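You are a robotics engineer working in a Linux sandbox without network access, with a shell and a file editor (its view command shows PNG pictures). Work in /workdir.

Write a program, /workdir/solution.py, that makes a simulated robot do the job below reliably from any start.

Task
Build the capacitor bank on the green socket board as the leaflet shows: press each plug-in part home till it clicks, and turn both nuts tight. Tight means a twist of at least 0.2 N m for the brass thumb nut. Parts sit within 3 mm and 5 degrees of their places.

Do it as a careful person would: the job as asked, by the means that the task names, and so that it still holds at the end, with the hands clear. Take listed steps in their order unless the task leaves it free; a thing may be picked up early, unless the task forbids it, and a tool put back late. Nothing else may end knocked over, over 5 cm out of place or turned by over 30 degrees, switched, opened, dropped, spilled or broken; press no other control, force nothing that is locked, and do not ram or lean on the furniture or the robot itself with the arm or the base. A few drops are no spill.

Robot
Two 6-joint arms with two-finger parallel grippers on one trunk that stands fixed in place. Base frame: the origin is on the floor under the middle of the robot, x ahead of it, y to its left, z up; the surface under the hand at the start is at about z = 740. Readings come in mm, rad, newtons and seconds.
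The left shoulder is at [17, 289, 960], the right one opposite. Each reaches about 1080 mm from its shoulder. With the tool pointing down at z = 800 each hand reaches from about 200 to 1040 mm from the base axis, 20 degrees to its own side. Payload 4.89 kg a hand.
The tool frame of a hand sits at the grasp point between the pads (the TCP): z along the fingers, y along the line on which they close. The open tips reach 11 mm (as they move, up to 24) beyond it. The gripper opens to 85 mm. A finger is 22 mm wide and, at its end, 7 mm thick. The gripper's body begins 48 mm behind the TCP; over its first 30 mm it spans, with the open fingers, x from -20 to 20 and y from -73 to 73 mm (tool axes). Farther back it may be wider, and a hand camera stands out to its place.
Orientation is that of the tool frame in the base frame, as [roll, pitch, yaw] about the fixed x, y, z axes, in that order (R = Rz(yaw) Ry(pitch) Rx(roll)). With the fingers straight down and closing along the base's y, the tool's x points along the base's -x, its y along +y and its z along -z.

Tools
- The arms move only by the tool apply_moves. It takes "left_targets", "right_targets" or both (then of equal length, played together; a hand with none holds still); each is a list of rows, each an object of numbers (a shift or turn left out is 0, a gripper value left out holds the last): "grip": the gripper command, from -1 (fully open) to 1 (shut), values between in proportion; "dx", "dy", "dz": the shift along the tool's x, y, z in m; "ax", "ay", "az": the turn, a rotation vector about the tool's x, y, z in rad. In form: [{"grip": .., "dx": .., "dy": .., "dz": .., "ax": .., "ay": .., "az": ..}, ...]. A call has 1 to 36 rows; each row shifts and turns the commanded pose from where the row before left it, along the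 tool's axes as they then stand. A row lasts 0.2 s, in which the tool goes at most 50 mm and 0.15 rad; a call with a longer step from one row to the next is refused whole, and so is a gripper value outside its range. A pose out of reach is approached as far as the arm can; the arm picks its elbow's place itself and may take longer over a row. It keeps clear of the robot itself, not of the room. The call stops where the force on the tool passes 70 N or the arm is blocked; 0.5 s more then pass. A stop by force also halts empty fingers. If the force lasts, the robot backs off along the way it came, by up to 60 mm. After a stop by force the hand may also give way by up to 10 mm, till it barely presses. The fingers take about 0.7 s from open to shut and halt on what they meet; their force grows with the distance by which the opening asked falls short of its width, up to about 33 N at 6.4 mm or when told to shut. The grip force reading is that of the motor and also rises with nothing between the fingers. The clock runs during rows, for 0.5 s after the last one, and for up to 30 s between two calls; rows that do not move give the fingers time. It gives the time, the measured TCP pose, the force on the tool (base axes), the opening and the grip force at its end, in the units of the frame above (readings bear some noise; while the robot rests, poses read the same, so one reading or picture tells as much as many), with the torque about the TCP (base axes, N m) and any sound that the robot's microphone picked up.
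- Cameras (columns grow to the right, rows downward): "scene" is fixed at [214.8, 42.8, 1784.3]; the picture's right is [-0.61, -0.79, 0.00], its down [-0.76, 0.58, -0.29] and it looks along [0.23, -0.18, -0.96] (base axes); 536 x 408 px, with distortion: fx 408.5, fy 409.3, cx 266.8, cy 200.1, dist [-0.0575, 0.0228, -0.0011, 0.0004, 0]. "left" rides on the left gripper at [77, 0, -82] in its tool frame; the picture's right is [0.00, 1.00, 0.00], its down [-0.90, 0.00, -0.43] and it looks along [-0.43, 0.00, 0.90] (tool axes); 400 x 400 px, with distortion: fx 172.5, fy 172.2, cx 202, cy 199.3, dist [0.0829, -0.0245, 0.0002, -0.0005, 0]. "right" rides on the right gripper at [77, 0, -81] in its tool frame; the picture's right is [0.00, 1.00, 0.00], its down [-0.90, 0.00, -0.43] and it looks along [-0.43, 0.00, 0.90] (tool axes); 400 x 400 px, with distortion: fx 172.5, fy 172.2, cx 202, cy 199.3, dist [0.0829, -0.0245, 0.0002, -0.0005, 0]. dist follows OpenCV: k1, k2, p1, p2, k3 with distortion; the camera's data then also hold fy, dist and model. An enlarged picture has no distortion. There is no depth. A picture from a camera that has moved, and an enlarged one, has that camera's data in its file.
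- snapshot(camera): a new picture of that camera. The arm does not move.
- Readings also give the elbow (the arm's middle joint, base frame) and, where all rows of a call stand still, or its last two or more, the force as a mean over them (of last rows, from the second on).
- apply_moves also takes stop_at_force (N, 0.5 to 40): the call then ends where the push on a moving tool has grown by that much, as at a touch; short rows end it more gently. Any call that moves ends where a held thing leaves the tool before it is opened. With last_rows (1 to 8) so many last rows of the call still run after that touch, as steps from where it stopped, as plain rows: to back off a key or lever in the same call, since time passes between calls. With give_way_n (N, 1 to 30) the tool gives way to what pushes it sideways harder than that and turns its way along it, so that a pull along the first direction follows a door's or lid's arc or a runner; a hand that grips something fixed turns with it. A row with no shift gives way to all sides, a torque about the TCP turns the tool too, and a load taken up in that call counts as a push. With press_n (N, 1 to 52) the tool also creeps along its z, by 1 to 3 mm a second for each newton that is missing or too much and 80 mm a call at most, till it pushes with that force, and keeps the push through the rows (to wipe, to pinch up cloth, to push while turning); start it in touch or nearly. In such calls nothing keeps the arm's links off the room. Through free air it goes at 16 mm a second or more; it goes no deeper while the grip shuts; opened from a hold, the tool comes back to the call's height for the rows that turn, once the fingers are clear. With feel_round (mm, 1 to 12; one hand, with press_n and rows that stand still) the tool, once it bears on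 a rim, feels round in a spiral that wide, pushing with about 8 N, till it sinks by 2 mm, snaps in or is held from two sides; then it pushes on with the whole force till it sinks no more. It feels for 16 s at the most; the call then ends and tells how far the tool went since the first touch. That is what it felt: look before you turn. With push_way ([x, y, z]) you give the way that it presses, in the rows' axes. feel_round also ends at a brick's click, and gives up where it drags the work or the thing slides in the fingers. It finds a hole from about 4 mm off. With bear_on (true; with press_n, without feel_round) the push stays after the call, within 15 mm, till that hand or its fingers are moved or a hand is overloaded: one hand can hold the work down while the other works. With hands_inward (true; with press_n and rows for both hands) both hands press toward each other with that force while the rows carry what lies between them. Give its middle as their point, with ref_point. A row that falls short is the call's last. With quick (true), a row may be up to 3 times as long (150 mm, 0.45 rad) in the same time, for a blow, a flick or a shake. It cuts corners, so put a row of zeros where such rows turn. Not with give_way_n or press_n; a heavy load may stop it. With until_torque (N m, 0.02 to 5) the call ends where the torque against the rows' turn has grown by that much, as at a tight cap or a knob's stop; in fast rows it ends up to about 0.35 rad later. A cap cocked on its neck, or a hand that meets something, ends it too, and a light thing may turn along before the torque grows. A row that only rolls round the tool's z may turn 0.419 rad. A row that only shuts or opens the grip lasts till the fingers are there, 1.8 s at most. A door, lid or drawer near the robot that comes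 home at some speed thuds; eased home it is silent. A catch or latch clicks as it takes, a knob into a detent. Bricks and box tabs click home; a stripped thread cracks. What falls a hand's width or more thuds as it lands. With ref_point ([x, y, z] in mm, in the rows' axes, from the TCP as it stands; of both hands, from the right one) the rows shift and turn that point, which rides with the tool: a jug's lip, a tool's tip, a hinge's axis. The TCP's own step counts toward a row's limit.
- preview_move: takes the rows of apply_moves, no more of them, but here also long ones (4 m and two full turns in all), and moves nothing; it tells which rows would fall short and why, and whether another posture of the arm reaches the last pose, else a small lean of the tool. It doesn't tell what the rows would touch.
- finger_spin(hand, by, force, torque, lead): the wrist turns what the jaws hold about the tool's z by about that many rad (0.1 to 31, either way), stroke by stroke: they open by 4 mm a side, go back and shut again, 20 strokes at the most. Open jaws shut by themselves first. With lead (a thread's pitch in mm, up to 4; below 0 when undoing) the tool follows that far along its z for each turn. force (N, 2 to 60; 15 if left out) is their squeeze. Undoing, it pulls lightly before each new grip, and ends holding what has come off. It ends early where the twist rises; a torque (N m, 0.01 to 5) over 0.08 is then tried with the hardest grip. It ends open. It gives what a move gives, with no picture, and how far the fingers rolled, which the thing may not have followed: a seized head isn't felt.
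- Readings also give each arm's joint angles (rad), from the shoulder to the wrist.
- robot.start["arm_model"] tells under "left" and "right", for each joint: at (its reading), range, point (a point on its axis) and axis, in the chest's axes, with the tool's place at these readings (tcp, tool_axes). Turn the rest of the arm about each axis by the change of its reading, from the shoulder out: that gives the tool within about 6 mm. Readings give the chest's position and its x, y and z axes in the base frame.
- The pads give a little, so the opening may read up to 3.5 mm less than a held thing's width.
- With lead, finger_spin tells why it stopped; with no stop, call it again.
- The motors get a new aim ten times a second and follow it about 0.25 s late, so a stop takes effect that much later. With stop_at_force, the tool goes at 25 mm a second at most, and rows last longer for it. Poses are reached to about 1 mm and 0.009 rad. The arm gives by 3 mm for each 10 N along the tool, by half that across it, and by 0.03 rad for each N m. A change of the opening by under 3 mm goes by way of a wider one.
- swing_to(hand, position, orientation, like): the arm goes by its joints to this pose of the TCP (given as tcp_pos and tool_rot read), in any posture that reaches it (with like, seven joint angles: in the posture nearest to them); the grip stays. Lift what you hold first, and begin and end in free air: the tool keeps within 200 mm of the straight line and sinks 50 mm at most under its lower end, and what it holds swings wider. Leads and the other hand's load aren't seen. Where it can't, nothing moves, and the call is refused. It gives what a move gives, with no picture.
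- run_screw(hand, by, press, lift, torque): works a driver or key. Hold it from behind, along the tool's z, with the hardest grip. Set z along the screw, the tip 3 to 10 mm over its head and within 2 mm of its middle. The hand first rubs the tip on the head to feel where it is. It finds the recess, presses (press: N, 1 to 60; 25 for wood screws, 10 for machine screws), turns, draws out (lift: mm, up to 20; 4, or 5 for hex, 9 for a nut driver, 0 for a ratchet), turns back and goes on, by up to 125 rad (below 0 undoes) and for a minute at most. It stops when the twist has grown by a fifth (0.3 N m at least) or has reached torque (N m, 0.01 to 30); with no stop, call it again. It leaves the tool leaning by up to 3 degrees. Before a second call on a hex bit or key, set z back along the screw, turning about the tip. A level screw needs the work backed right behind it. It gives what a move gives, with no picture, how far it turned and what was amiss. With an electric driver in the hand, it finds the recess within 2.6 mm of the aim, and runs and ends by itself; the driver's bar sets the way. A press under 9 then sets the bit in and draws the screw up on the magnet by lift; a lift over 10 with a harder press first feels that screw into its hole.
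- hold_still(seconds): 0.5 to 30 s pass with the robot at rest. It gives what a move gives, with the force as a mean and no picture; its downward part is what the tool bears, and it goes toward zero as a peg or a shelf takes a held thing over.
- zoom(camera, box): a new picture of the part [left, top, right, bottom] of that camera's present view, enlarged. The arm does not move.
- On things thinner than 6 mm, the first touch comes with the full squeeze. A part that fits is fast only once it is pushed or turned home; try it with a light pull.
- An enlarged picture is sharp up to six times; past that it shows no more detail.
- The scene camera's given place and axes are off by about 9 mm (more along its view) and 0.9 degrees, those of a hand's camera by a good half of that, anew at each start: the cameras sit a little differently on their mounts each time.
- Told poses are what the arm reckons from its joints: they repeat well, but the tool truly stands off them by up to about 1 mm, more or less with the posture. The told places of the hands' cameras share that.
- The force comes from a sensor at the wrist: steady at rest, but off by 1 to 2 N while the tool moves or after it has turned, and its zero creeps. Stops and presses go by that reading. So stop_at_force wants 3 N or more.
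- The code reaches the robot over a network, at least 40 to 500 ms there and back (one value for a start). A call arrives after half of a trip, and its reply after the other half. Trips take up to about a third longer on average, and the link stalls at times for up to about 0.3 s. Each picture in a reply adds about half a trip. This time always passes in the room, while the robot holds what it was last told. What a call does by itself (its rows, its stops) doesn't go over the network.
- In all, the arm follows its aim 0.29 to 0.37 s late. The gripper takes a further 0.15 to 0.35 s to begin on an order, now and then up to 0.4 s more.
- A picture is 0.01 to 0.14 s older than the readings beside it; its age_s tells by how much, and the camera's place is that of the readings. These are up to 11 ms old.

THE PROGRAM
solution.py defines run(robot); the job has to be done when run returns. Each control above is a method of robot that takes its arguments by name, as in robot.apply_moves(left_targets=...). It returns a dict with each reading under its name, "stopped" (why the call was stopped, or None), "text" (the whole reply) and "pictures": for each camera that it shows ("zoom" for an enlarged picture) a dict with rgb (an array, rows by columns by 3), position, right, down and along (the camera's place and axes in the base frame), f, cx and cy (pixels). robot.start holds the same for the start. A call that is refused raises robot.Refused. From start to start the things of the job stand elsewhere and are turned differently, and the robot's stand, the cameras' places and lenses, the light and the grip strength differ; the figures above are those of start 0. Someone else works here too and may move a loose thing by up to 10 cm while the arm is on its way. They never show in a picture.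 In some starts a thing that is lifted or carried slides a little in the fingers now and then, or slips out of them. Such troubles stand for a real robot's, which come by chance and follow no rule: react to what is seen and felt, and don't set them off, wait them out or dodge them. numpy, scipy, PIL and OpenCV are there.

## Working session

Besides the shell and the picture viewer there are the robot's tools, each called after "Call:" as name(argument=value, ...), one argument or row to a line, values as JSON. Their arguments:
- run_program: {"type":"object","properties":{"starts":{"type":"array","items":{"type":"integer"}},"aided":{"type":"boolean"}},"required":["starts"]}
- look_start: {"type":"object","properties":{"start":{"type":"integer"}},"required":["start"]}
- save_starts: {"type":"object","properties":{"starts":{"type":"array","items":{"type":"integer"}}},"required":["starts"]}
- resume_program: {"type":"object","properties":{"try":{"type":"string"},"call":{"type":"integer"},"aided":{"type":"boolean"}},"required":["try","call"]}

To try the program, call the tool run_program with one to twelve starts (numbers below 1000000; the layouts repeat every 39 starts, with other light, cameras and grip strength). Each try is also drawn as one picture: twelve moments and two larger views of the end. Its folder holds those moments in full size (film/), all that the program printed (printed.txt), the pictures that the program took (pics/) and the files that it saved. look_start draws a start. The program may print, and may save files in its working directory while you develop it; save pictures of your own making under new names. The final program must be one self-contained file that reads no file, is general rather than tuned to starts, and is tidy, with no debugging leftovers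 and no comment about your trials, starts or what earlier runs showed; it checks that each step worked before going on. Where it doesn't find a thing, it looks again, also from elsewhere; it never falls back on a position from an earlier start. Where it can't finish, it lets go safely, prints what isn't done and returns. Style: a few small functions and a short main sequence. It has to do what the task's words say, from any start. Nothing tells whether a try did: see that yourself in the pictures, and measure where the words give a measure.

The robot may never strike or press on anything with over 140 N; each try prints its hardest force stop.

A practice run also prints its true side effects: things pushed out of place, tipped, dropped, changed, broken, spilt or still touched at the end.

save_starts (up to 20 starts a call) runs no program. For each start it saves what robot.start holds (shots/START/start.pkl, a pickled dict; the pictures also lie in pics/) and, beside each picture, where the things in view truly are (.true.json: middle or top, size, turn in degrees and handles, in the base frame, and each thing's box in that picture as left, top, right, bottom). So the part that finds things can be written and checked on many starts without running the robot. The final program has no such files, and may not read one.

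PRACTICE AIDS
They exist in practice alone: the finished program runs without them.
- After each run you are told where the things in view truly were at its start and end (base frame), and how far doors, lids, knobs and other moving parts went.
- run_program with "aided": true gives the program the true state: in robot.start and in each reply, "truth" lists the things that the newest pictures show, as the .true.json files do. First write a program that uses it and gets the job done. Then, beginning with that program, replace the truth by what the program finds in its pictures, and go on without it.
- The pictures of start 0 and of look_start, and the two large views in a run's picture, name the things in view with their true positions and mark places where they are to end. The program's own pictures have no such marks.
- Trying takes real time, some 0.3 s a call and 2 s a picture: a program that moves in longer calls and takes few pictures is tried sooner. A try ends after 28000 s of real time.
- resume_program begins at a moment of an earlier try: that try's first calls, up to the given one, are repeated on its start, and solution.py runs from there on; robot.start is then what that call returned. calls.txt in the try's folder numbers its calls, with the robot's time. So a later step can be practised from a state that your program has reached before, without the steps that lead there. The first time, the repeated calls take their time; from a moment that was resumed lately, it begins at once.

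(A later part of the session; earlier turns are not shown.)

Call:
run_program(
  starts=[46804,48014,49224,50436,51647,52860,54075,55286,56499,57712,58922,60134],
)

```text
start 46804: the program ran to its end; ended at 1265 s after 449 calls; force stops 0; side effects: none; picture: runs/040_start46804/film.png
truly, at the start (base frame, mm): red clamp bar middle [523.0, -179.0, 755.0], turned -84.0 degrees; yellow tank capacitor middle [797.0, 133.0, 750.0], turned -140.0 degrees; yellow tank capacitor middle [451.0, 31.0, 750.0], turned 86.0 degrees; yellow tank capacitor middle [409.0, -100.0, 750.0], turned 14.0 degrees; yellow tank capacitor middle [768.0, 177.0, 750.0], turned -120.0 degrees; yellow tank capacitor middle [692.0, 101.0, 767.0], turned -87.0 degrees; yellow tank capacitor middle [493.0, 153.0, 750.0], turned -93.0 degrees; blue current sensor middle [776.0, -326.0, 748.0], turned 16.0 degrees; white bleeder resistor middle [662.0, -450.0, 753.0], turned 147.0 degrees; brass thumb nut middle [794.0, -485.0, 749.0], turned -75.0 degrees; brass thumb nut middle [546.0, -394.0, 749.0], turned -37.0 degrees; antistatic pad middle [595.0, 108.0, 747.0], turned -90.0 degrees; antistatic pad middle [692.0, 101.0, 747.0], turned -87.0 degrees; yellow patch lead middle [577.0, -564.0, 743.0]; antistatic pad middle [702.0, -346.0, 747.0], turned -90.0 degrees; yellow patch plug middle [691.0, -531.0, 747.0], turned -90.0 degrees
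truly, at the end (base frame, mm): red clamp bar middle [669.0, -119.0, 800.0], turned -90.0 degrees; yellow tank capacitor middle [668.0, -190.0, 774.0], turned 90.0 degrees; yellow tank capacitor middle [668.0, -134.0, 774.0], turned -90.0 degrees; yellow tank capacitor middle [668.0, -50.0, 774.0], turned 90.0 degrees; yellow tank capacitor middle [667.0, -162.0, 774.0], turned 90.0 degrees; yellow tank capacitor middle [668.0, -78.0, 774.0], turned -90.0 degrees; yellow tank capacitor middle [668.0, -106.0, 774.0], turned 90.0 degrees; blue current sensor middle [610.0, -68.0, 776.0], turned -90.0 degrees; white bleeder resistor middle [609.0, -172.0, 767.0], turned 90.0 degrees; brass thumb nut middle [667.0, -222.0, 814.0], turned -132.0 degrees; brass thumb nut middle [668.0, -18.0, 814.0], turned -78.0 degrees; yellow patch lead middle [577.0, -564.0, 743.0]; bar rest middle [523.0, -179.0, 745.0], turned -84.0 degrees; antistatic pad middle [702.0, -346.0, 747.0], turned -90.0 degrees; yellow patch plug middle [691.0, -531.0, 747.0], turned -90.0 degrees; yellow patch plug middle [691.0, -597.0, 747.0], turned -90.0 degrees
Setback: the sensor is no longer where it was.
The capacitor bank is built.

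start 48014: the program ran to its end; ended at 1191 s after 420 calls; force stops 0; side effects: none; picture: runs/040_start48014/film.png
truly, at the start (base frame, mm): red clamp bar middle [538.0, 3.0, 755.0], turned -85.0 degrees; yellow tank capacitor middle [422.0, 2.0, 750.0], turned 88.0 degrees; yellow tank capacitor middle [618.0, 276.0, 767.0], turned -80.0 degrees; yellow tank capacitor middle [490.0, 218.0, 750.0], turned -86.0 degrees; yellow tank capacitor middle [779.0, 255.0, 750.0], turned -125.0 degrees; yellow tank capacitor middle [549.0, 306.0, 750.0], turned -52.0 degrees; yellow tank capacitor middle [729.0, 138.0, 754.0], turned 1.0 degrees; blue current sensor middle [743.0, 40.0, 748.0], turned 158.0 degrees; white bleeder resistor middle [576.0, -298.0, 753.0], turned -19.0 degrees; brass thumb nut middle [398.0, -115.0, 749.0], turned 16.0 degrees; brass thumb nut middle [637.0, -169.0, 749.0], turned 153.0 degrees; antistatic pad middle [618.0, 276.0, 747.0], turned -80.0 degrees; antistatic pad middle [702.0, 258.0, 747.0], turned -90.0 degrees; antistatic pad middle [702.0, -196.0, 747.0], turned -90.0 degrees; bar rest middle [538.0, 3.0, 745.0], turned -85.0 degrees; socket board middle [650.0, 30.0, 778.0], turned -90.0 degrees
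truly, at the end (base frame, mm): red clamp bar middle [669.0, 29.0, 800.0], turned -91.0 degrees; yellow tank capacitor middle [670.0, 44.0, 774.0], turned 90.0 degrees; yellow tank capacitor middle [670.0, -40.0, 774.0], turned -90.0 degrees; yellow tank capacitor middle [669.0, 16.0, 774.0], turned 90.0 degrees; yellow tank capacitor middle [669.0, 100.0, 774.0], turned 90.0 degrees; yellow tank capacitor middle [669.0, -12.0, 774.0], turned -90.0 degrees; yellow tank capacitor middle [670.0, 72.0, 774.0], turned 90.0 degrees; blue current sensor middle [612.0, 82.0, 776.0], turned 90.0 degrees; white bleeder resistor middle [611.0, -22.0, 767.0], turned -90.0 degrees; brass thumb nut middle [670.0, 132.0, 814.0], turned -26.0 degrees; brass thumb nut middle [669.0, -72.0, 814.0], turned 112.0 degrees; yellow patch lead middle [576.0, -414.0, 743.0]; orange patch lead middle [576.0, -532.0, 743.0]; antistatic pad middle [618.0, 276.0, 747.0], turned -80.0 degrees; yellow patch plug middle [690.0, -381.0, 747.0], turned -90.0 degrees; yellow patch plug middle [690.0, -447.0, 747.0], turned -90.0 degrees
The capacitor bank is built.

start 49224: the program ran to its end; ended at 1762 s after 760 calls; force stops 0; side effects: none; picture: runs/040_start49224/film.png
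truly, at the start (base frame, mm): red clamp bar middle [532.0, 10.0, 755.0], turned -92.0 degrees; yellow tank capacitor middle [433.0, 208.0, 750.0], turned -147.0 degrees; yellow tank capacitor middle [847.0, 245.0, 751.0], turned 148.0 degrees; yellow tank capacitor middle [474.0, -52.0, 750.0], turned 86.0 degrees; yellow tank capacitor middle [645.0, 304.0, 750.0], turned 174.0 degrees; yellow tank capacitor middle [421.0, 306.0, 750.0], turned -76.0 degrees; yellow tank capacitor middle [785.0, -79.0, 750.0], turned 53.0 degrees; blue current sensor middle [417.0, -276.0, 748.0], turned -106.0 degrees; white bleeder resistor middle [669.0, -181.0, 756.0], turned -125.0 degrees; brass thumb nut middle [805.0, -278.0, 749.0], turned -24.0 degrees; brass thumb nut middle [709.0, -302.0, 749.0], turned 15.0 degrees; antistatic pad middle [628.0, -193.0, 747.0], turned -61.0 degrees; antistatic pad middle [581.0, 257.0, 747.0], turned -79.0 degrees; yellow patch lead middle [576.0, -414.0, 743.0]; yellow patch plug middle [690.0, -381.0, 747.0], turned -90.0 degrees; antistatic pad middle [702.0, 258.0, 747.0], turned -90.0 degrees
truly, at the end (base frame, mm): red clamp bar middle [668.0, 30.0, 800.0], turned 91.0 degrees; yellow tank capacitor middle [668.0, 43.0, 774.0], turned -89.0 degrees; yellow tank capacitor middle [668.0, 15.0, 774.0], turned 91.0 degrees; yellow tank capacitor middle [668.0, -13.0, 774.0], turned 91.0 degrees; yellow tank capacitor middle [667.0, 71.0, 774.0], turned -89.0 degrees; yellow tank capacitor middle [667.0, 99.0, 774.0], turned 91.0 degrees; yellow tank capacitor middle [669.0, -41.0, 774.0], turned 91.0 degrees; blue current sensor middle [609.0, 80.0, 776.0], turned -89.0 degrees; white bleeder resistor middle [611.0, -24.0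, 767.0], turned -89.0 degrees; brass thumb nut middle [666.0, 131.0, 814.0], turned -49.0 degrees; brass thumb nut middle [669.0, -73.0, 814.0], turned 153.0 degrees; yellow patch lead middle [576.0, -414.0, 743.0]; orange patch lead middle [576.0, -532.0, 743.0]; antistatic pad middle [581.0, 257.0, 747.0], turned -79.0 degrees; yellow patch plug middle [690.0, -381.0, 747.0], turned -90.0 degrees; yellow patch plug middle [690.0, -447.0, 747.0], turned -90.0 degrees
Setback: the capacitor is no longer where it was.
Setback: the clamp bar needs a better grip.
Setback: the thumb nut has slipped.
Setback: a thumb nut was hemmed in and had to be drawn clear.
Setback: a thumb nut was hemmed in and had to be drawn clear.
Setback: no thumb nut could be lifted.
Setback: a thumb nut was hemmed in and had to be drawn clear.
Setback: a thumb nut was hemmed in and had to be drawn clear.
The capacitor bank is built.

start 50436: the program ran to its end; ended at 1773 s after 460 calls; force stops 0; side effects: none; picture: runs/040_start50436/film.png
truly, at the start (base frame, mm): red clamp bar middle [542.0, 53.0, 755.0], turned -87.0 degrees; yellow tank capacitor middle [437.0, 56.0, 750.0], turned 178.0 degrees; yellow tank capacitor middle [736.0, -3.0, 750.0], turned -168.0 degrees; yellow tank capacitor middle [795.0, 347.0, 750.0], turned -93.0 degrees; yellow tank capacitor middle [855.0, 259.0, 750.0], turned 42.0 degrees; yellow tank capacitor middle [514.0, 288.0, 750.0], turned 120.0 degrees; yellow tank capacitor middle [467.0, 201.0, 750.0], turned 106.0 degrees; blue current sensor middle [628.0, -249.0, 748.0], turned -42.0 degrees; white bleeder resistor middle [415.0, -95.0, 753.0], turned 104.0 degrees; brass thumb nut middle [783.0, 95.0, 749.0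], turned 112.0 degrees; brass thumb nut middle [596.0, -141.0, 749.0], turned 134.0 degrees; antistatic pad middle [702.0, -196.0, 747.0], turned -90.0 degrees; antistatic pad middle [595.0, 258.0, 747.0], turned -90.0 degrees; antistatic pad middle [702.0, 258.0, 747.0], turned -90.0 degrees; yellow patch lead middle [576.0, -414.0, 743.0]; yellow patch plug middle [690.0, -381.0, 747.0], turned -90.0 degrees
truly, at the end (base frame, mm): red clamp bar middle [668.0, 30.0, 800.0], turned -90.0 degrees; yellow tank capacitor middle [669.0, 72.0, 774.0], turned -90.0 degrees; yellow tank capacitor middle [669.0, 16.0, 774.0], turned -90.0 degrees; yellow tank capacitor middle [669.0, -12.0, 774.0], turned -90.0 degrees; yellow tank capacitor middle [669.0, 100.0, 774.0], turned -90.0 degrees; yellow tank capacitor middle [669.0, -40.0, 774.0], turned -90.0 degrees; yellow tank capacitor middle [669.0, 44.0, 774.0], turned 90.0 degrees; blue current sensor middle [611.0, 82.0, 776.0], turned -90.0 degrees; white bleeder resistor middle [611.0, -22.0, 767.0], turned 90.0 degrees; brass thumb nut middle [669.0, -72.0, 814.0], turned 85.0 degrees; brass thumb nut middle [669.0, 132.0, 814.0], turned 125.0 degrees; yellow patch lead middle [576.0, -414.0, 743.0]; orange patch lead middle [576.0, -532.0, 743.0]; antistatic pad middle [595.0, 258.0, 747.0], turned -90.0 degrees; yellow patch plug middle [690.0, -381.0, 747.0], turned -90.0 degrees; yellow patch plug middle [690.0, -447.0, 747.0], turned -90.0 degrees
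The capacitor bank is built.

start 51647: the program ran to its end; ended at 1419 s after 447 calls; force stops 0; side effects: none; picture: runs/040_start51647/film.png
truly, at the start (base frame, mm): red clamp bar middle [545.0, 24.0, 755.0], turned -89.0 degrees; yellow tank capacitor middle [424.0, 193.0, 750.0], turned -79.0 degrees; yellow tank capacitor middle [469.0, 38.0, 750.0], turned 29.0 degrees; yellow tank capacitor middle [488.0, 157.0, 750.0], turned -108.0 degrees; yellow tank capacitor middle [779.0, 237.0, 750.0], turned -93.0 degrees; yellow tank capacitor middle [835.0, 287.0, 751.0], turned -86.0 degrees; yellow tank capacitor middle [743.0, 87.0, 750.0], turned -13.0 degrees; blue current sensor middle [674.0, -311.0, 748.0], turned 114.0 degrees; white bleeder resistor middle [539.0, -181.0, 753.0], turned 169.0 degrees; brass thumb nut middle [776.0, -191.0, 749.0], turned 43.0 degrees; brass thumb nut middle [604.0, -172.0, 749.0], turned 117.0 degrees; antistatic pad middle [702.0, 258.0, 747.0], turned -90.0 degrees; yellow patch lead middle [576.0, -414.0, 743.0]; yellow patch plug middle [691.0, -381.0, 747.0], turned -90.0 degrees; antistatic pad middle [595.0, 258.0, 747.0], turned -90.0 degrees; antistatic pad middle [702.0, -196.0, 747.0], turned -90.0 degrees
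truly, at the end (base frame, mm): red clamp bar middle [668.0, 30.0, 800.0], turned -90.0 degrees; yellow tank capacitor middle [669.0, 44.0, 774.0], turned 90.0 degrees; yellow tank capacitor middle [669.0, 72.0, 774.0], turned -90.0 degrees; yellow tank capacitor middle [669.0, 16.0, 774.0], turned -90.0 degrees; yellow tank capacitor middle [669.0, -40.0, 775.0], turned 90.0 degrees; yellow tank capacitor middle [669.0, -12.0, 774.0], turned -90.0 degrees; yellow tank capacitor middle [669.0, 100.0, 774.0], turned -90.0 degrees; blue current sensor middle [611.0, 82.0, 776.0], turned 90.0 degrees; white bleeder resistor middle [611.0, -22.0, 767.0], turned 90.0 degrees; brass thumb nut middle [669.0, 132.0, 814.0], turned 3.0 degrees; brass thumb nut middle [669.0, -72.0, 814.0], turned 109.0 degrees; yellow patch lead middle [576.0, -414.0, 743.0]; orange patch lead middle [576.0, -532.0, 743.0]; antistatic pad middle [595.0, 258.0, 747.0], turned -90.0 degrees; yellow patch plug middle [691.0, -381.0, 747.0], turned -90.0 degrees; yellow patch plug middle [691.0, -447.0, 747.0], turned -90.0 degrees
The capacitor bank is built.

start 52860: the program ran to its end; ended at 1592 s after 506 calls; force stops 0; side effects: none; picture: runs/040_start52860/film.png
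truly, at the start (base frame, mm): red clamp bar middle [541.0, -14.0, 755.0], turned -95.0 degrees; yellow tank capacitor middle [846.0, 300.0, 750.0], turned 34.0 degrees; yellow tank capacitor middle [555.0, 161.0, 750.0], turned 71.0 degrees; yellow tank capacitor middle [526.0, 229.0, 750.0], turned 19.0 degrees; yellow tank capacitor middle [803.0, 261.0, 755.0], turned -126.0 degrees; yellow tank capacitor middle [457.0, 38.0, 750.0], turned -72.0 degrees; yellow tank capacitor middle [764.0, 234.0, 750.0], turned 82.0 degrees; blue current sensor middle [759.0, -14.0, 748.0], turned 91.0 degrees; white bleeder resistor middle [553.0, -168.0, 753.0], turned -151.0 degrees; brass thumb nut middle [428.0, 103.0, 749.0], turned 171.0 degrees; brass thumb nut middle [807.0, -272.0, 749.0], turned 63.0 degrees; antistatic pad middle [595.0, 258.0, 747.0], turned -90.0 degrees; antistatic pad middle [701.0, 243.0, 747.0], turned -84.0 degrees; socket board middle [650.0, 30.0, 778.0], turned -90.0 degrees; bar rest middle [541.0, -14.0, 745.0], turned -95.0 degrees; antistatic pad middle [702.0, -196.0, 747.0], turned -90.0 degrees
truly, at the end (base frame, mm): red clamp bar middle [668.0, 30.0, 800.0], turned -90.0 degrees; yellow tank capacitor middle [669.0, 16.0, 774.0], turned 90.0 degrees; yellow tank capacitor middle [669.0, 44.0, 774.0], turned 90.0 degrees; yellow tank capacitor middle [669.0, 72.0, 774.0], turned -90.0 degrees; yellow tank capacitor middle [669.0, -12.0, 774.0], turned -90.0 degrees; yellow tank capacitor middle [669.0, 100.0, 774.0], turned -90.0 degrees; yellow tank capacitor middle [669.0, -40.0, 775.0], turned -90.0 degrees; blue current sensor middle [611.0, 82.0, 776.0], turned -90.0 degrees; white bleeder resistor middle [611.0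, -22.0, 767.0], turned -90.0 degrees; brass thumb nut middle [669.0, 132.0, 814.0], turned 144.0 degrees; brass thumb nut middle [669.0, -72.0, 814.0], turned 41.0 degrees; yellow patch lead middle [576.0, -414.0, 743.0]; orange patch lead middle [576.0, -532.0, 743.0]; antistatic pad middle [595.0, 258.0, 747.0], turned -90.0 degrees; yellow patch plug middle [690.0, -381.0, 747.0], turned -90.0 degrees; yellow patch plug middle [690.0, -447.0, 747.0], turned -90.0 degrees
Setback: the capacitor is no longer where it was.
Setback: the capacitor needs a better grip.
The capacitor bank is built.

start 54075: the program ran to its end; ended at 1469 s after 556 calls; force stops 0; side effects: none; picture: runs/040_start54075/film.png
truly, at the start (base frame, mm): red clamp bar middle [470.0, 36.0, 755.0], turned -82.0 degrees; yellow tank capacitor middle [475.0, 242.0, 750.0], turned 94.0 degrees; yellow tank capacitor middle [602.0, 323.0, 750.0], turned 11.0 degrees; yellow tank capacitor middle [401.0, 216.0, 750.0], turned 15.0 degrees; yellow tank capacitor middle [787.0, 309.0, 750.0], turned -167.0 degrees; yellow tank capacitor middle [347.0, 79.0, 750.0], turned 63.0 degrees; yellow tank capacitor middle [413.0, 304.0, 750.0], turned 33.0 degrees; blue current sensor middle [704.0, -40.0, 748.0], turned 41.0 degrees; white bleeder resistor middle [405.0, -36.0, 753.0], turned 75.0 degrees; brass thumb nut middle [524.0, -201.0, 749.0], turned 115.0 degrees; brass thumb nut middle [745.0, -323.0, 749.0], turned 7.0 degrees; antistatic pad middle [652.0, -196.0, 747.0], turned -90.0 degrees; small parts carton middle [825.0, -258.0, 785.0], turned -90.0 degrees; antistatic pad middle [655.0, 259.0, 747.0], turned -92.0 degrees; socket board middle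 [600.0, 30.0, 778.0], turned -90.0 degrees; yellow patch plug middle [641.0, -381.0, 747.0], turned -90.0 degrees
truly, at the end (base frame, mm): red clamp bar middle [619.0, 29.0, 800.0], turned -90.0 degrees; yellow tank capacitor middle [619.0, -40.0, 774.0], turned 90.0 degrees; yellow tank capacitor middle [620.0, 72.0, 774.0], turned 90.0 degrees; yellow tank capacitor middle [620.0, 16.0, 774.0], turned 90.0 degrees; yellow tank capacitor middle [620.0, 100.0, 774.0], turned -90.0 degrees; yellow tank capacitor middle [620.0, 44.0, 774.0], turned -90.0 degrees; yellow tank capacitor middle [619.0, -12.0, 774.0], turned -90.0 degrees; blue current sensor middle [561.0, 82.0, 776.0], turned 90.0 degrees; white bleeder resistor middle [561.0, -22.0, 767.0], turned 90.0 degrees; brass thumb nut middle [620.0, 132.0, 814.0], turned 90.0 degrees; brass thumb nut middle [619.0, -72.0, 814.0], turned -47.0 degrees; yellow patch lead middle [526.0, -414.0, 743.0]; orange patch lead middle [526.0, -532.0, 743.0]; antistatic pad middle [544.0, 258.0, 747.0], turned -90.0 degrees; yellow patch plug middle [641.0, -381.0, 747.0], turned -90.0 degrees; yellow patch plug middle [641.0, -447.0, 747.0], turned -90.0 degrees
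Setback: the capacitor has slipped.
Setback: the capacitor is no longer where it was.
Setback: the sensor has slipped.
The capacitor bank is built.

start 55286: the program ran to its end; ended at 1427 s after 425 calls; force stops 0; side effects: none; picture: runs/040_start55286/film.png
truly, at the start (base frame, mm): red clamp bar middle [469.0, -84.0, 755.0], turned -91.0 degrees; yellow tank capacitor middle [510.0, 217.0, 767.0], turned 141.0 degrees; yellow tank capacitor middle [442.0, 114.0, 750.0], turned 61.0 degrees; yellow tank capacitor middle [335.0, 99.0, 750.0], turned -22.0 degrees; yellow tank capacitor middle [604.0, 198.0, 754.0], turned 176.0 degrees; yellow tank capacitor middle [685.0, 44.0, 750.0], turned 77.0 degrees; yellow tank capacitor middle [735.0, 171.0, 750.0], turned -56.0 degrees; blue current sensor middle [572.0, -397.0, 748.0], turned -104.0 degrees; white bleeder resistor middle [585.0, -294.0, 753.0], turned 134.0 degrees; brass thumb nut middle [716.0, -266.0, 749.0], turned -96.0 degrees; brass thumb nut middle [366.0, -41.0, 749.0], turned 151.0 degrees; antistatic pad middle [533.0, 148.0, 747.0], turned -94.0 degrees; antistatic pad middle [654.0, 157.0, 747.0], turned -91.0 degrees; bar rest middle [469.0, -84.0, 745.0], turned -91.0 degrees; antistatic pad middle [652.0, -296.0, 747.0], turned -90.0 degrees; socket board middle [600.0, -70.0, 778.0], turned -90.0 degrees
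truly, at the end (base frame, mm): red clamp bar middle [617.0, -71.0, 800.0], turned -90.0 degrees; yellow tank capacitor middle [617.0, -28.0, 774.0], turned 90.0 degrees; yellow tank capacitor middle [618.0, -140.0, 774.0], turned -90.0 degrees; yellow tank capacitor middle [618.0, -56.0, 774.0], turned 90.0 degrees; yellow tank capacitor middle [618.0, 0.0, 774.0], turned 90.0 degrees; yellow tank capacitor middle [618.0, -112.0, 774.0], turned -90.0 degrees; yellow tank capacitor middle [617.0, -84.0, 774.0], turned 90.0 degrees; blue current sensor middle [559.0, -19.0, 776.0], turned -89.0 degrees; white bleeder resistor middle [560.0, -123.0, 767.0], turned 90.0 degrees; brass thumb nut middle [617.0, 32.0, 814.0], turned -123.0 degrees; brass thumb nut middle [618.0, -172.0, 814.0], turned 129.0 degrees; yellow patch lead middle [526.0, -514.0, 743.0]; yellow patch plug middle [640.0, -481.0, 747.0], turned -90.0 degrees; antistatic pad middle [652.0, -296.0, 747.0], turned -90.0 degrees; yellow patch plug middle [640.0, -547.0, 747.0], turned -90.0 degrees; orange patch lead middle [526.0, -632.0, 743.0]
The capacitor bank is built.

start 56499: the program ran to its end; ended at 1273 s after 433 calls; force stops 0; side effects: none; picture: runs/040_start56499/film.png
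truly, at the start (base frame, mm): red clamp bar middle [543.0, -3.0, 755.0], turned -93.0 degrees; yellow tank capacitor middle [434.0, -44.0, 750.0], turned -170.0 degrees; yellow tank capacitor middle [539.0, 226.0, 750.0], turned -92.0 degrees; yellow tank capacitor middle [429.0, 230.0, 750.0], turned -132.0 degrees; yellow tank capacitor middle [442.0, 119.0, 750.0], turned -123.0 degrees; yellow tank capacitor middle [485.0, 207.0, 750.0], turned -145.0 degrees; yellow tank capacitor middle [778.0, 0.0, 750.0], turned 31.0 degrees; blue current sensor middle [624.0, -286.0, 748.0], turned 116.0 degrees; white bleeder resistor middle [754.0, -262.0, 753.0], turned -108.0 degrees; brass thumb nut middle [544.0, -235.0, 749.0], turned 101.0 degrees; brass thumb nut middle [452.0, -132.0, 749.0], turned -53.0 degrees; antistatic pad middle [609.0, 222.0, 747.0], turned -98.0 degrees; antistatic pad middle [702.0, 208.0, 747.0], turned -90.0 degrees; antistatic pad middle [702.0, -246.0, 747.0], turned -90.0 degrees; yellow patch lead middle [576.0, -464.0, 743.0]; yellow patch plug middle [690.0, -431.0, 747.0], turned -90.0 degrees
truly, at the end (base frame, mm): red clamp bar middle [668.0, -21.0, 800.0], turned -90.0 degrees; yellow tank capacitor middle [668.0, 50.0, 774.0], turned 90.0 degrees; yellow tank capacitor middle [669.0, -34.0, 774.0], turned -90.0 degrees; yellow tank capacitor middle [669.0, -62.0, 774.0], turned -90.0 degrees; yellow tank capacitor middle [668.0, 22.0, 774.0], turned -90.0 degrees; yellow tank capacitor middle [669.0, -90.0, 774.0], turned -90.0 degrees; yellow tank capacitor middle [668.0, -6.0, 774.0], turned -90.0 degrees; blue current sensor middle [610.0, 32.0, 776.0], turned -89.0 degrees; white bleeder resistor middle [611.0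, -73.0, 767.0], turned -90.0 degrees; brass thumb nut middle [668.0, 82.0, 814.0], turned 76.0 degrees; brass thumb nut middle [669.0, -122.0, 814.0], turned -78.0 degrees; yellow patch lead middle [576.0, -464.0, 743.0]; orange patch lead middle [576.0, -582.0, 743.0]; antistatic pad middle [609.0, 222.0, 747.0], turned -98.0 degrees; yellow patch plug middle [690.0, -431.0, 747.0], turned -90.0 degrees; yellow patch plug middle [690.0, -497.0, 747.0], turned -90.0 degrees
The capacitor bank is built.

start 57712: the program ran to its end; ended at 1164 s after 436 calls; force stops 0; side effects: none; picture: runs/040_start57712/film.png
truly, at the start (base frame, mm): red clamp bar middle [478.0, -20.0, 755.0], turned -90.0 degrees; yellow tank capacitor middle [393.0, 169.0, 750.0], turned -146.0 degrees; yellow tank capacitor middle [787.0, 221.0, 750.0], turned 154.0 degrees; yellow tank capacitor middle [487.0, 176.0, 750.0], turned 68.0 degrees; yellow tank capacitor middle [747.0, 272.0, 750.0], turned -82.0 degrees; yellow tank capacitor middle [330.0, 3.0, 750.0], turned -153.0 degrees; yellow tank capacitor middle [736.0, 37.0, 750.0], turned -6.0 degrees; blue current sensor middle [586.0, -370.0, 748.0], turned 155.0 degrees; white bleeder resistor middle [453.0, -176.0, 753.0], turned 0.0 degrees; brass thumb nut middle [488.0, -298.0, 749.0], turned 176.0 degrees; brass thumb nut middle [421.0, -75.0, 749.0], turned -79.0 degrees; antistatic pad middle [652.0, -246.0, 747.0], turned -90.0 degrees; socket board middle [600.0, -20.0, 778.0], turned -90.0 degrees; antistatic pad middle [545.0, 208.0, 747.0], turned -90.0 degrees; antistatic pad middle [652.0, 208.0, 747.0], turned -90.0 degrees; bar rest middle [478.0, -20.0, 745.0], turned -90.0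 degrees
truly, at the end (base frame, mm): red clamp bar middle [618.0, -21.0, 800.0], turned -90.0 degrees; yellow tank capacitor middle [620.0, -6.0, 774.0], turned -90.0 degrees; yellow tank capacitor middle [619.0, -62.0, 774.0], turned 90.0 degrees; yellow tank capacitor middle [620.0, 22.0, 775.0], turned -90.0 degrees; yellow tank capacitor middle [619.0, -90.0, 774.0], turned 90.0 degrees; yellow tank capacitor middle [619.0, -34.0, 775.0], turned 90.0 degrees; yellow tank capacitor middle [619.0, 50.0, 774.0], turned -90.0 degrees; blue current sensor middle [561.0, 32.0, 776.0], turned 90.0 degrees; white bleeder resistor middle [561.0, -72.0, 767.0], turned 90.0 degrees; brass thumb nut middle [619.0, 82.0, 814.0], turned 116.0 degrees; brass thumb nut middle [619.0, -122.0, 814.0], turned -103.0 degrees; yellow patch lead middle [526.0, -464.0, 743.0]; yellow patch plug middle [640.0, -431.0, 747.0], turned -90.0 degrees; orange patch lead middle [526.0, -582.0, 743.0]; antistatic pad middle [545.0, 208.0, 747.0], turned -90.0 degrees; yellow patch plug middle [640.0, -497.0, 747.0], turned -90.0 degrees
The capacitor bank is built.

start 58922: the program ran to its end; ended at 1332 s after 441 calls; force stops 0; side effects: none; picture: runs/040_start58922/film.png
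truly, at the start (base frame, mm): red clamp bar middle [578.0, 80.0, 755.0], turned -90.0 degrees; yellow tank capacitor middle [522.0, 124.0, 750.0], turned -54.0 degrees; yellow tank capacitor middle [560.0, 309.0, 750.0], turned 90.0 degrees; yellow tank capacitor middle [504.0, 346.0, 750.0], turned 163.0 degrees; yellow tank capacitor middle [466.0, 238.0, 750.0], turned -168.0 degrees; yellow tank capacitor middle [808.0, 306.0, 750.0], turned 27.0 degrees; yellow tank capacitor middle [797.0, 109.0, 750.0], turned 105.0 degrees; blue current sensor middle [631.0, -147.0, 748.0], turned 149.0 degrees; white bleeder resistor middle [853.0, -162.0, 753.0], turned -63.0 degrees; brass thumb nut middle [480.0, -6.0, 749.0], turned -122.0 degrees; brass thumb nut middle [823.0, -284.0, 749.0], turned 153.0 degrees; antistatic pad middle [752.0, -146.0, 747.0], turned -90.0 degrees; yellow patch plug middle [740.0, -331.0, 747.0], turned -90.0 degrees; antistatic pad middle [645.0, 308.0, 747.0], turned -90.0 degrees; yellow patch lead middle [626.0, -364.0, 743.0]; bar rest middle [578.0, 80.0, 745.0], turned -90.0 degrees
truly, at the end (base frame, mm): red clamp bar middle [718.0, 79.0, 800.0], turned -90.0 degrees; yellow tank capacitor middle [719.0, 10.0, 774.0], turned 90.0 degrees; yellow tank capacitor middle [719.0, 66.0, 775.0], turned -90.0 degrees; yellow tank capacitor middle [719.0, 38.0, 774.0], turned -90.0 degrees; yellow tank capacitor middle [719.0, 122.0, 774.0], turned 90.0 degrees; yellow tank capacitor middle [720.0, 150.0, 774.0], turned -90.0 degrees; yellow tank capacitor middle [719.0, 94.0, 775.0], turned 90.0 degrees; blue current sensor middle [661.0, 132.0, 776.0], turned 90.0 degrees; white bleeder resistor middle [661.0, 28.0, 767.0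], turned -90.0 degrees; brass thumb nut middle [719.0, -22.0, 814.0], turned -149.0 degrees; brass thumb nut middle [719.0, 182.0, 814.0], turned 101.0 degrees; yellow patch lead middle [626.0, -364.0, 743.0]; orange patch lead middle [626.0, -482.0, 743.0]; antistatic pad middle [645.0, 308.0, 747.0], turned -90.0 degrees; yellow patch plug middle [740.0, -397.0, 747.0], turned -90.0 degrees; orange patch plug middle [740.0, -449.0, 747.0], turned -90.0 degrees
The capacitor bank is built.

start 60134: the program ran to its end; ended at 1324 s after 440 calls; force stops 0; side effects: none; picture: runs/040_start60134/film.png
truly, at the start (base frame, mm): red clamp bar middle [543.0, 37.0, 755.0], turned -92.0 degrees; yellow tank capacitor middle [416.0, 79.0, 750.0], turned 90.0 degrees; yellow tank capacitor middle [521.0, 186.0, 750.0], turned -88.0 degrees; yellow tank capacitor middle [447.0, -2.0, 750.0], turned -98.0 degrees; yellow tank capacitor middle [765.0, 161.0, 750.0], turned 149.0 degrees; yellow tank capacitor middle [664.0, 207.0, 754.0], turned -172.0 degrees; yellow tank capacitor middle [799.0, 43.0, 750.0], turned -164.0 degrees; blue current sensor middle [703.0, -317.0, 748.0], turned 161.0 degrees; white bleeder resistor middle [487.0, -122.0, 753.0], turned -54.0 degrees; brass thumb nut middle [624.0, -178.0, 749.0], turned -122.0 degrees; brass thumb nut middle [545.0, -189.0, 749.0], turned 39.0 degrees; antistatic pad middle [702.0, -196.0, 747.0], turned -90.0 degrees; antistatic pad middle [595.0, 258.0, 747.0], turned -90.0 degrees; bar rest middle [543.0, 37.0, 745.0], turned -92.0 degrees; yellow patch lead middle [576.0, -414.0, 743.0]; socket board middle [650.0, 30.0, 778.0], turned -90.0 degrees
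truly, at the end (base frame, mm): red clamp bar middle [667.0, 30.0, 800.0], turned -89.0 degrees; yellow tank capacitor middle [667.0, 72.0, 774.0], turned 91.0 degrees; yellow tank capacitor middle [668.0, -40.0, 774.0], turned -89.0 degrees; yellow tank capacitor middle [667.0, 44.0, 774.0], turned 91.0 degrees; yellow tank capacitor middle [668.0, 16.0, 774.0], turned -89.0 degrees; yellow tank capacitor middle [667.0, 100.0, 774.0], turned 91.0 degrees; yellow tank capacitor middle [668.0, -12.0, 774.0], turned 91.0 degrees; blue current sensor middle [609.0, 81.0, 776.0], turned -89.0 degrees; white bleeder resistor middle [610.0, -22.0, 767.0], turned -89.0 degrees; brass thumb nut middle [666.0, 132.0, 814.0], turned -151.0 degrees; brass thumb nut middle [668.0, -72.0, 814.0], turned 12.0 degrees; yellow patch lead middle [576.0, -414.0, 743.0]; orange patch lead middle [576.0, -532.0, 743.0]; antistatic pad middle [595.0, 258.0, 747.0], turned -90.0 degrees; yellow patch plug middle [690.0, -381.0, 747.0], turned -90.0 degrees; yellow patch plug middle [690.0, -447.0, 747.0], turned -90.0 degrees
The capacitor bank is built.
```

View /workdir/runs/040_start49224/film.png

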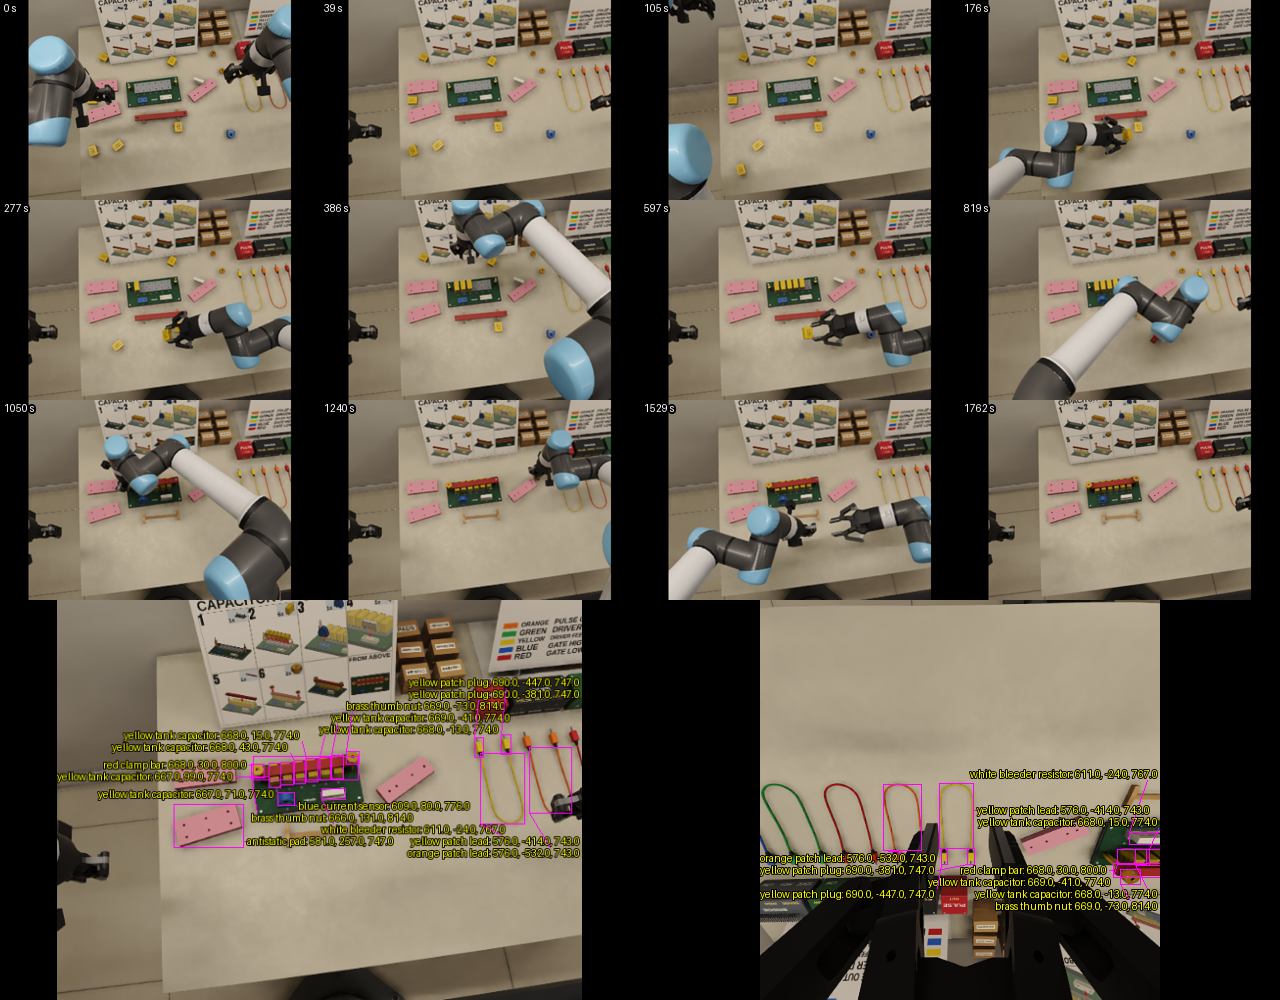

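```bash
cd /workdir; cmp solution.py dev/final_040.py && echo same; ls runs/040_start49224; ls runs/040_start49224/pics | wc -l; cat dev/pm.py; awk '{print $1,$2,$4}' runs/040_start49224/calls.txt | awk '$3=="finger_spin"'
```

```text
same
calls.txt
film
film.png
pics
printed.txt
solution.py
446
# pm.py run t0 t1 cols size : montage of the zoom pictures of a try between two times
import sys,glob,cv2,json,numpy as np
d=glob.glob('/workdir/runs/'+sys.argv[1]+'*')[0]; t0,t1,cols,size=float(sys.argv[2]),float(sys.argv[3]),int(sys.argv[4]),int(sys.argv[5])
Z=[l.split() for l in open(d+'/calls.txt') if 'zoom' in l]; F=sorted(glob.glob(d+'/pics/*_zoom.png'),key=lambda f:int(f.split('/')[-1].split('_')[0]))
assert len(Z)==len(F),(len(Z),len(F))
ims=[cv2.putText(cv2.resize(cv2.imread(f),(size,size),interpolation=cv2.INTER_AREA),'#%s %.0fs'%(z[0],float(z[1])),(3,14),0,.45,(0,0,255),1) for z,f in zip(Z,F) if t0<=float(z[1])<=t1]
ims+=[ims[0]*0]*(-len(ims)%cols)
cv2.imwrite('/workdir/view/a.png',np.vstack([np.hstack(ims[i:i+cols]) for i in range(0,len(ims),cols)])); print(len(ims))
528 1050.2 finger_spin
529 1112.8 finger_spin
530 1159.7 finger_spin
531 1174.1 finger_spin
532 1188.7 finger_spin
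752 1629.3 finger_spin
753 1693.0 finger_spin
754 1727.9 finger_spin
755 1742.2 finger_spin
756 1755.5 finger_spin
```

```bash
cd /workdir; python dev/pm.py 040_start49224 1200 1540 10 150
```

```text
70
```

View /workdir/view/a.png

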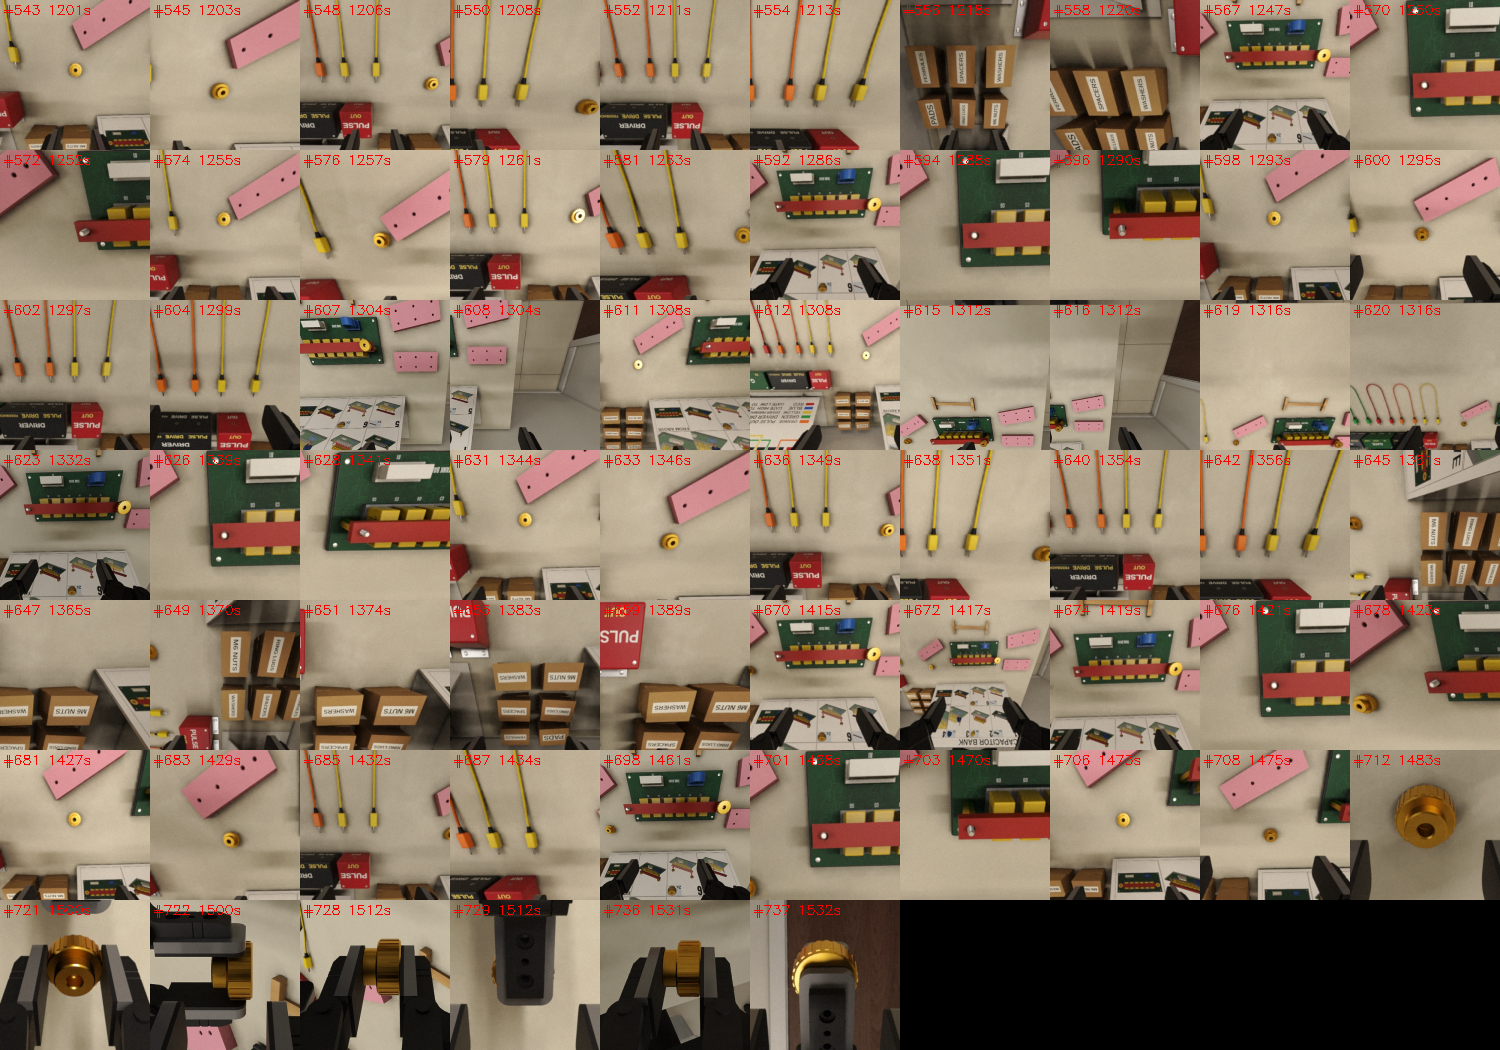

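```bash
cd /workdir; cat dev/cal.py; cat dev/r_look.py; ls runs/040_start49224/pics | head -8; cat runs/040_start49224/pics/$(ls runs/040_start49224/pics | grep zoom.json | head -1); sed -n '533,566p' runs/040_start49224/calls.txt | tr '\n' ';'
```

```text
# ================= DEV ONLY: dump the calibration
import pickle
def run(robot):
    b = Bench(robot); b.find_board()
    lens = {a.name: {**{k: v for k, v in a.lens.items() if k != 'rgb'}} for a in b.arms}
    pickle.dump(dict(model=robot.start['arm_model'], lens=lens, mounts=[a.mount for a in b.arms], offsets=[a.offset for a in b.arms],
                     tints=[a.table_tint for a in b.arms], board=b.board, leaflet=b.leaflet,
                     loose=[(p.kind.name, p.pose, p.score) for p in b.loose]), open('cal.pkl', 'wb'))
    print('saved')
def _run(robot):
    b=resumed(robot)
    b.rest=at_height([p for p in b.loose if p.kind is BAR][0].pose,TABLE+10)
    b.look_round()
    for i in range(3):
        b.retries=i
        for r in b.candidates(BAR,[])[:1]: b.inspect(r)
        tr=_S['truth']; tr=tr['things'] if isinstance(tr,dict) else tr
        L([t for t in tr if 'bar' in t['name']])
    pickle.dump(dict(rest=b.rest),open('x.pkl','wb'))
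000_left.json
000_left.png
000_right.json
000_right.png
000_scene.json
000_scene.png
003_zoom.json
003_zoom.png
{"position": [739.8, 264.4, 1160.1], "right": [0.0008, 1.0, 0.0001], "down": [0.9028, -0.0007, 0.43], "along": [0.43, -0.0003, -0.9028], "f": 333.6, "cx": 359.7, "cy": 364.3, "age_s": 0.127}533 1190.3 s apply_moves;534 1191.9 s apply_moves;535 1192.1 s zoom;536 1194.0 s apply_moves;537 1194.2 s zoom;538 1196.3 s apply_moves;539 1196.5 s zoom;540 1198.4 s apply_moves;541 1198.6 s zoom;542 1201.0 s apply_moves;543 1201.2 s zoom;544 1203.0 s apply_moves;545 1203.1 s zoom;546 1205.0 s apply_moves;547 1206.2 s apply_moves;548 1206.4 s zoom;549 1208.2 s apply_moves;550 1208.4 s zoom;551 1210.7 s apply_moves;552 1210.9 s zoom;553 1212.6 s apply_moves;554 1212.8 s zoom;555 1217.7 s apply_moves;556 1217.9 s zoom;557 1219.7 s apply_moves;558 1219.9 s zoom;559 1226.2 s apply_moves;560 1230.2 s apply_moves;561 1234.5 s apply_moves;562 1239.6 s apply_moves;563 1241.0 s apply_moves;564 1242.2 s apply_moves;565 1244.2 s apply_moves;566 1246.8 s apply_moves;
```

Call:
save_starts(
  starts=[49224],
)

```text
shots/49224: start.pkl, pics/000_scene.true.json, pics/000_right.true.json, pics/000_left.true.json
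```

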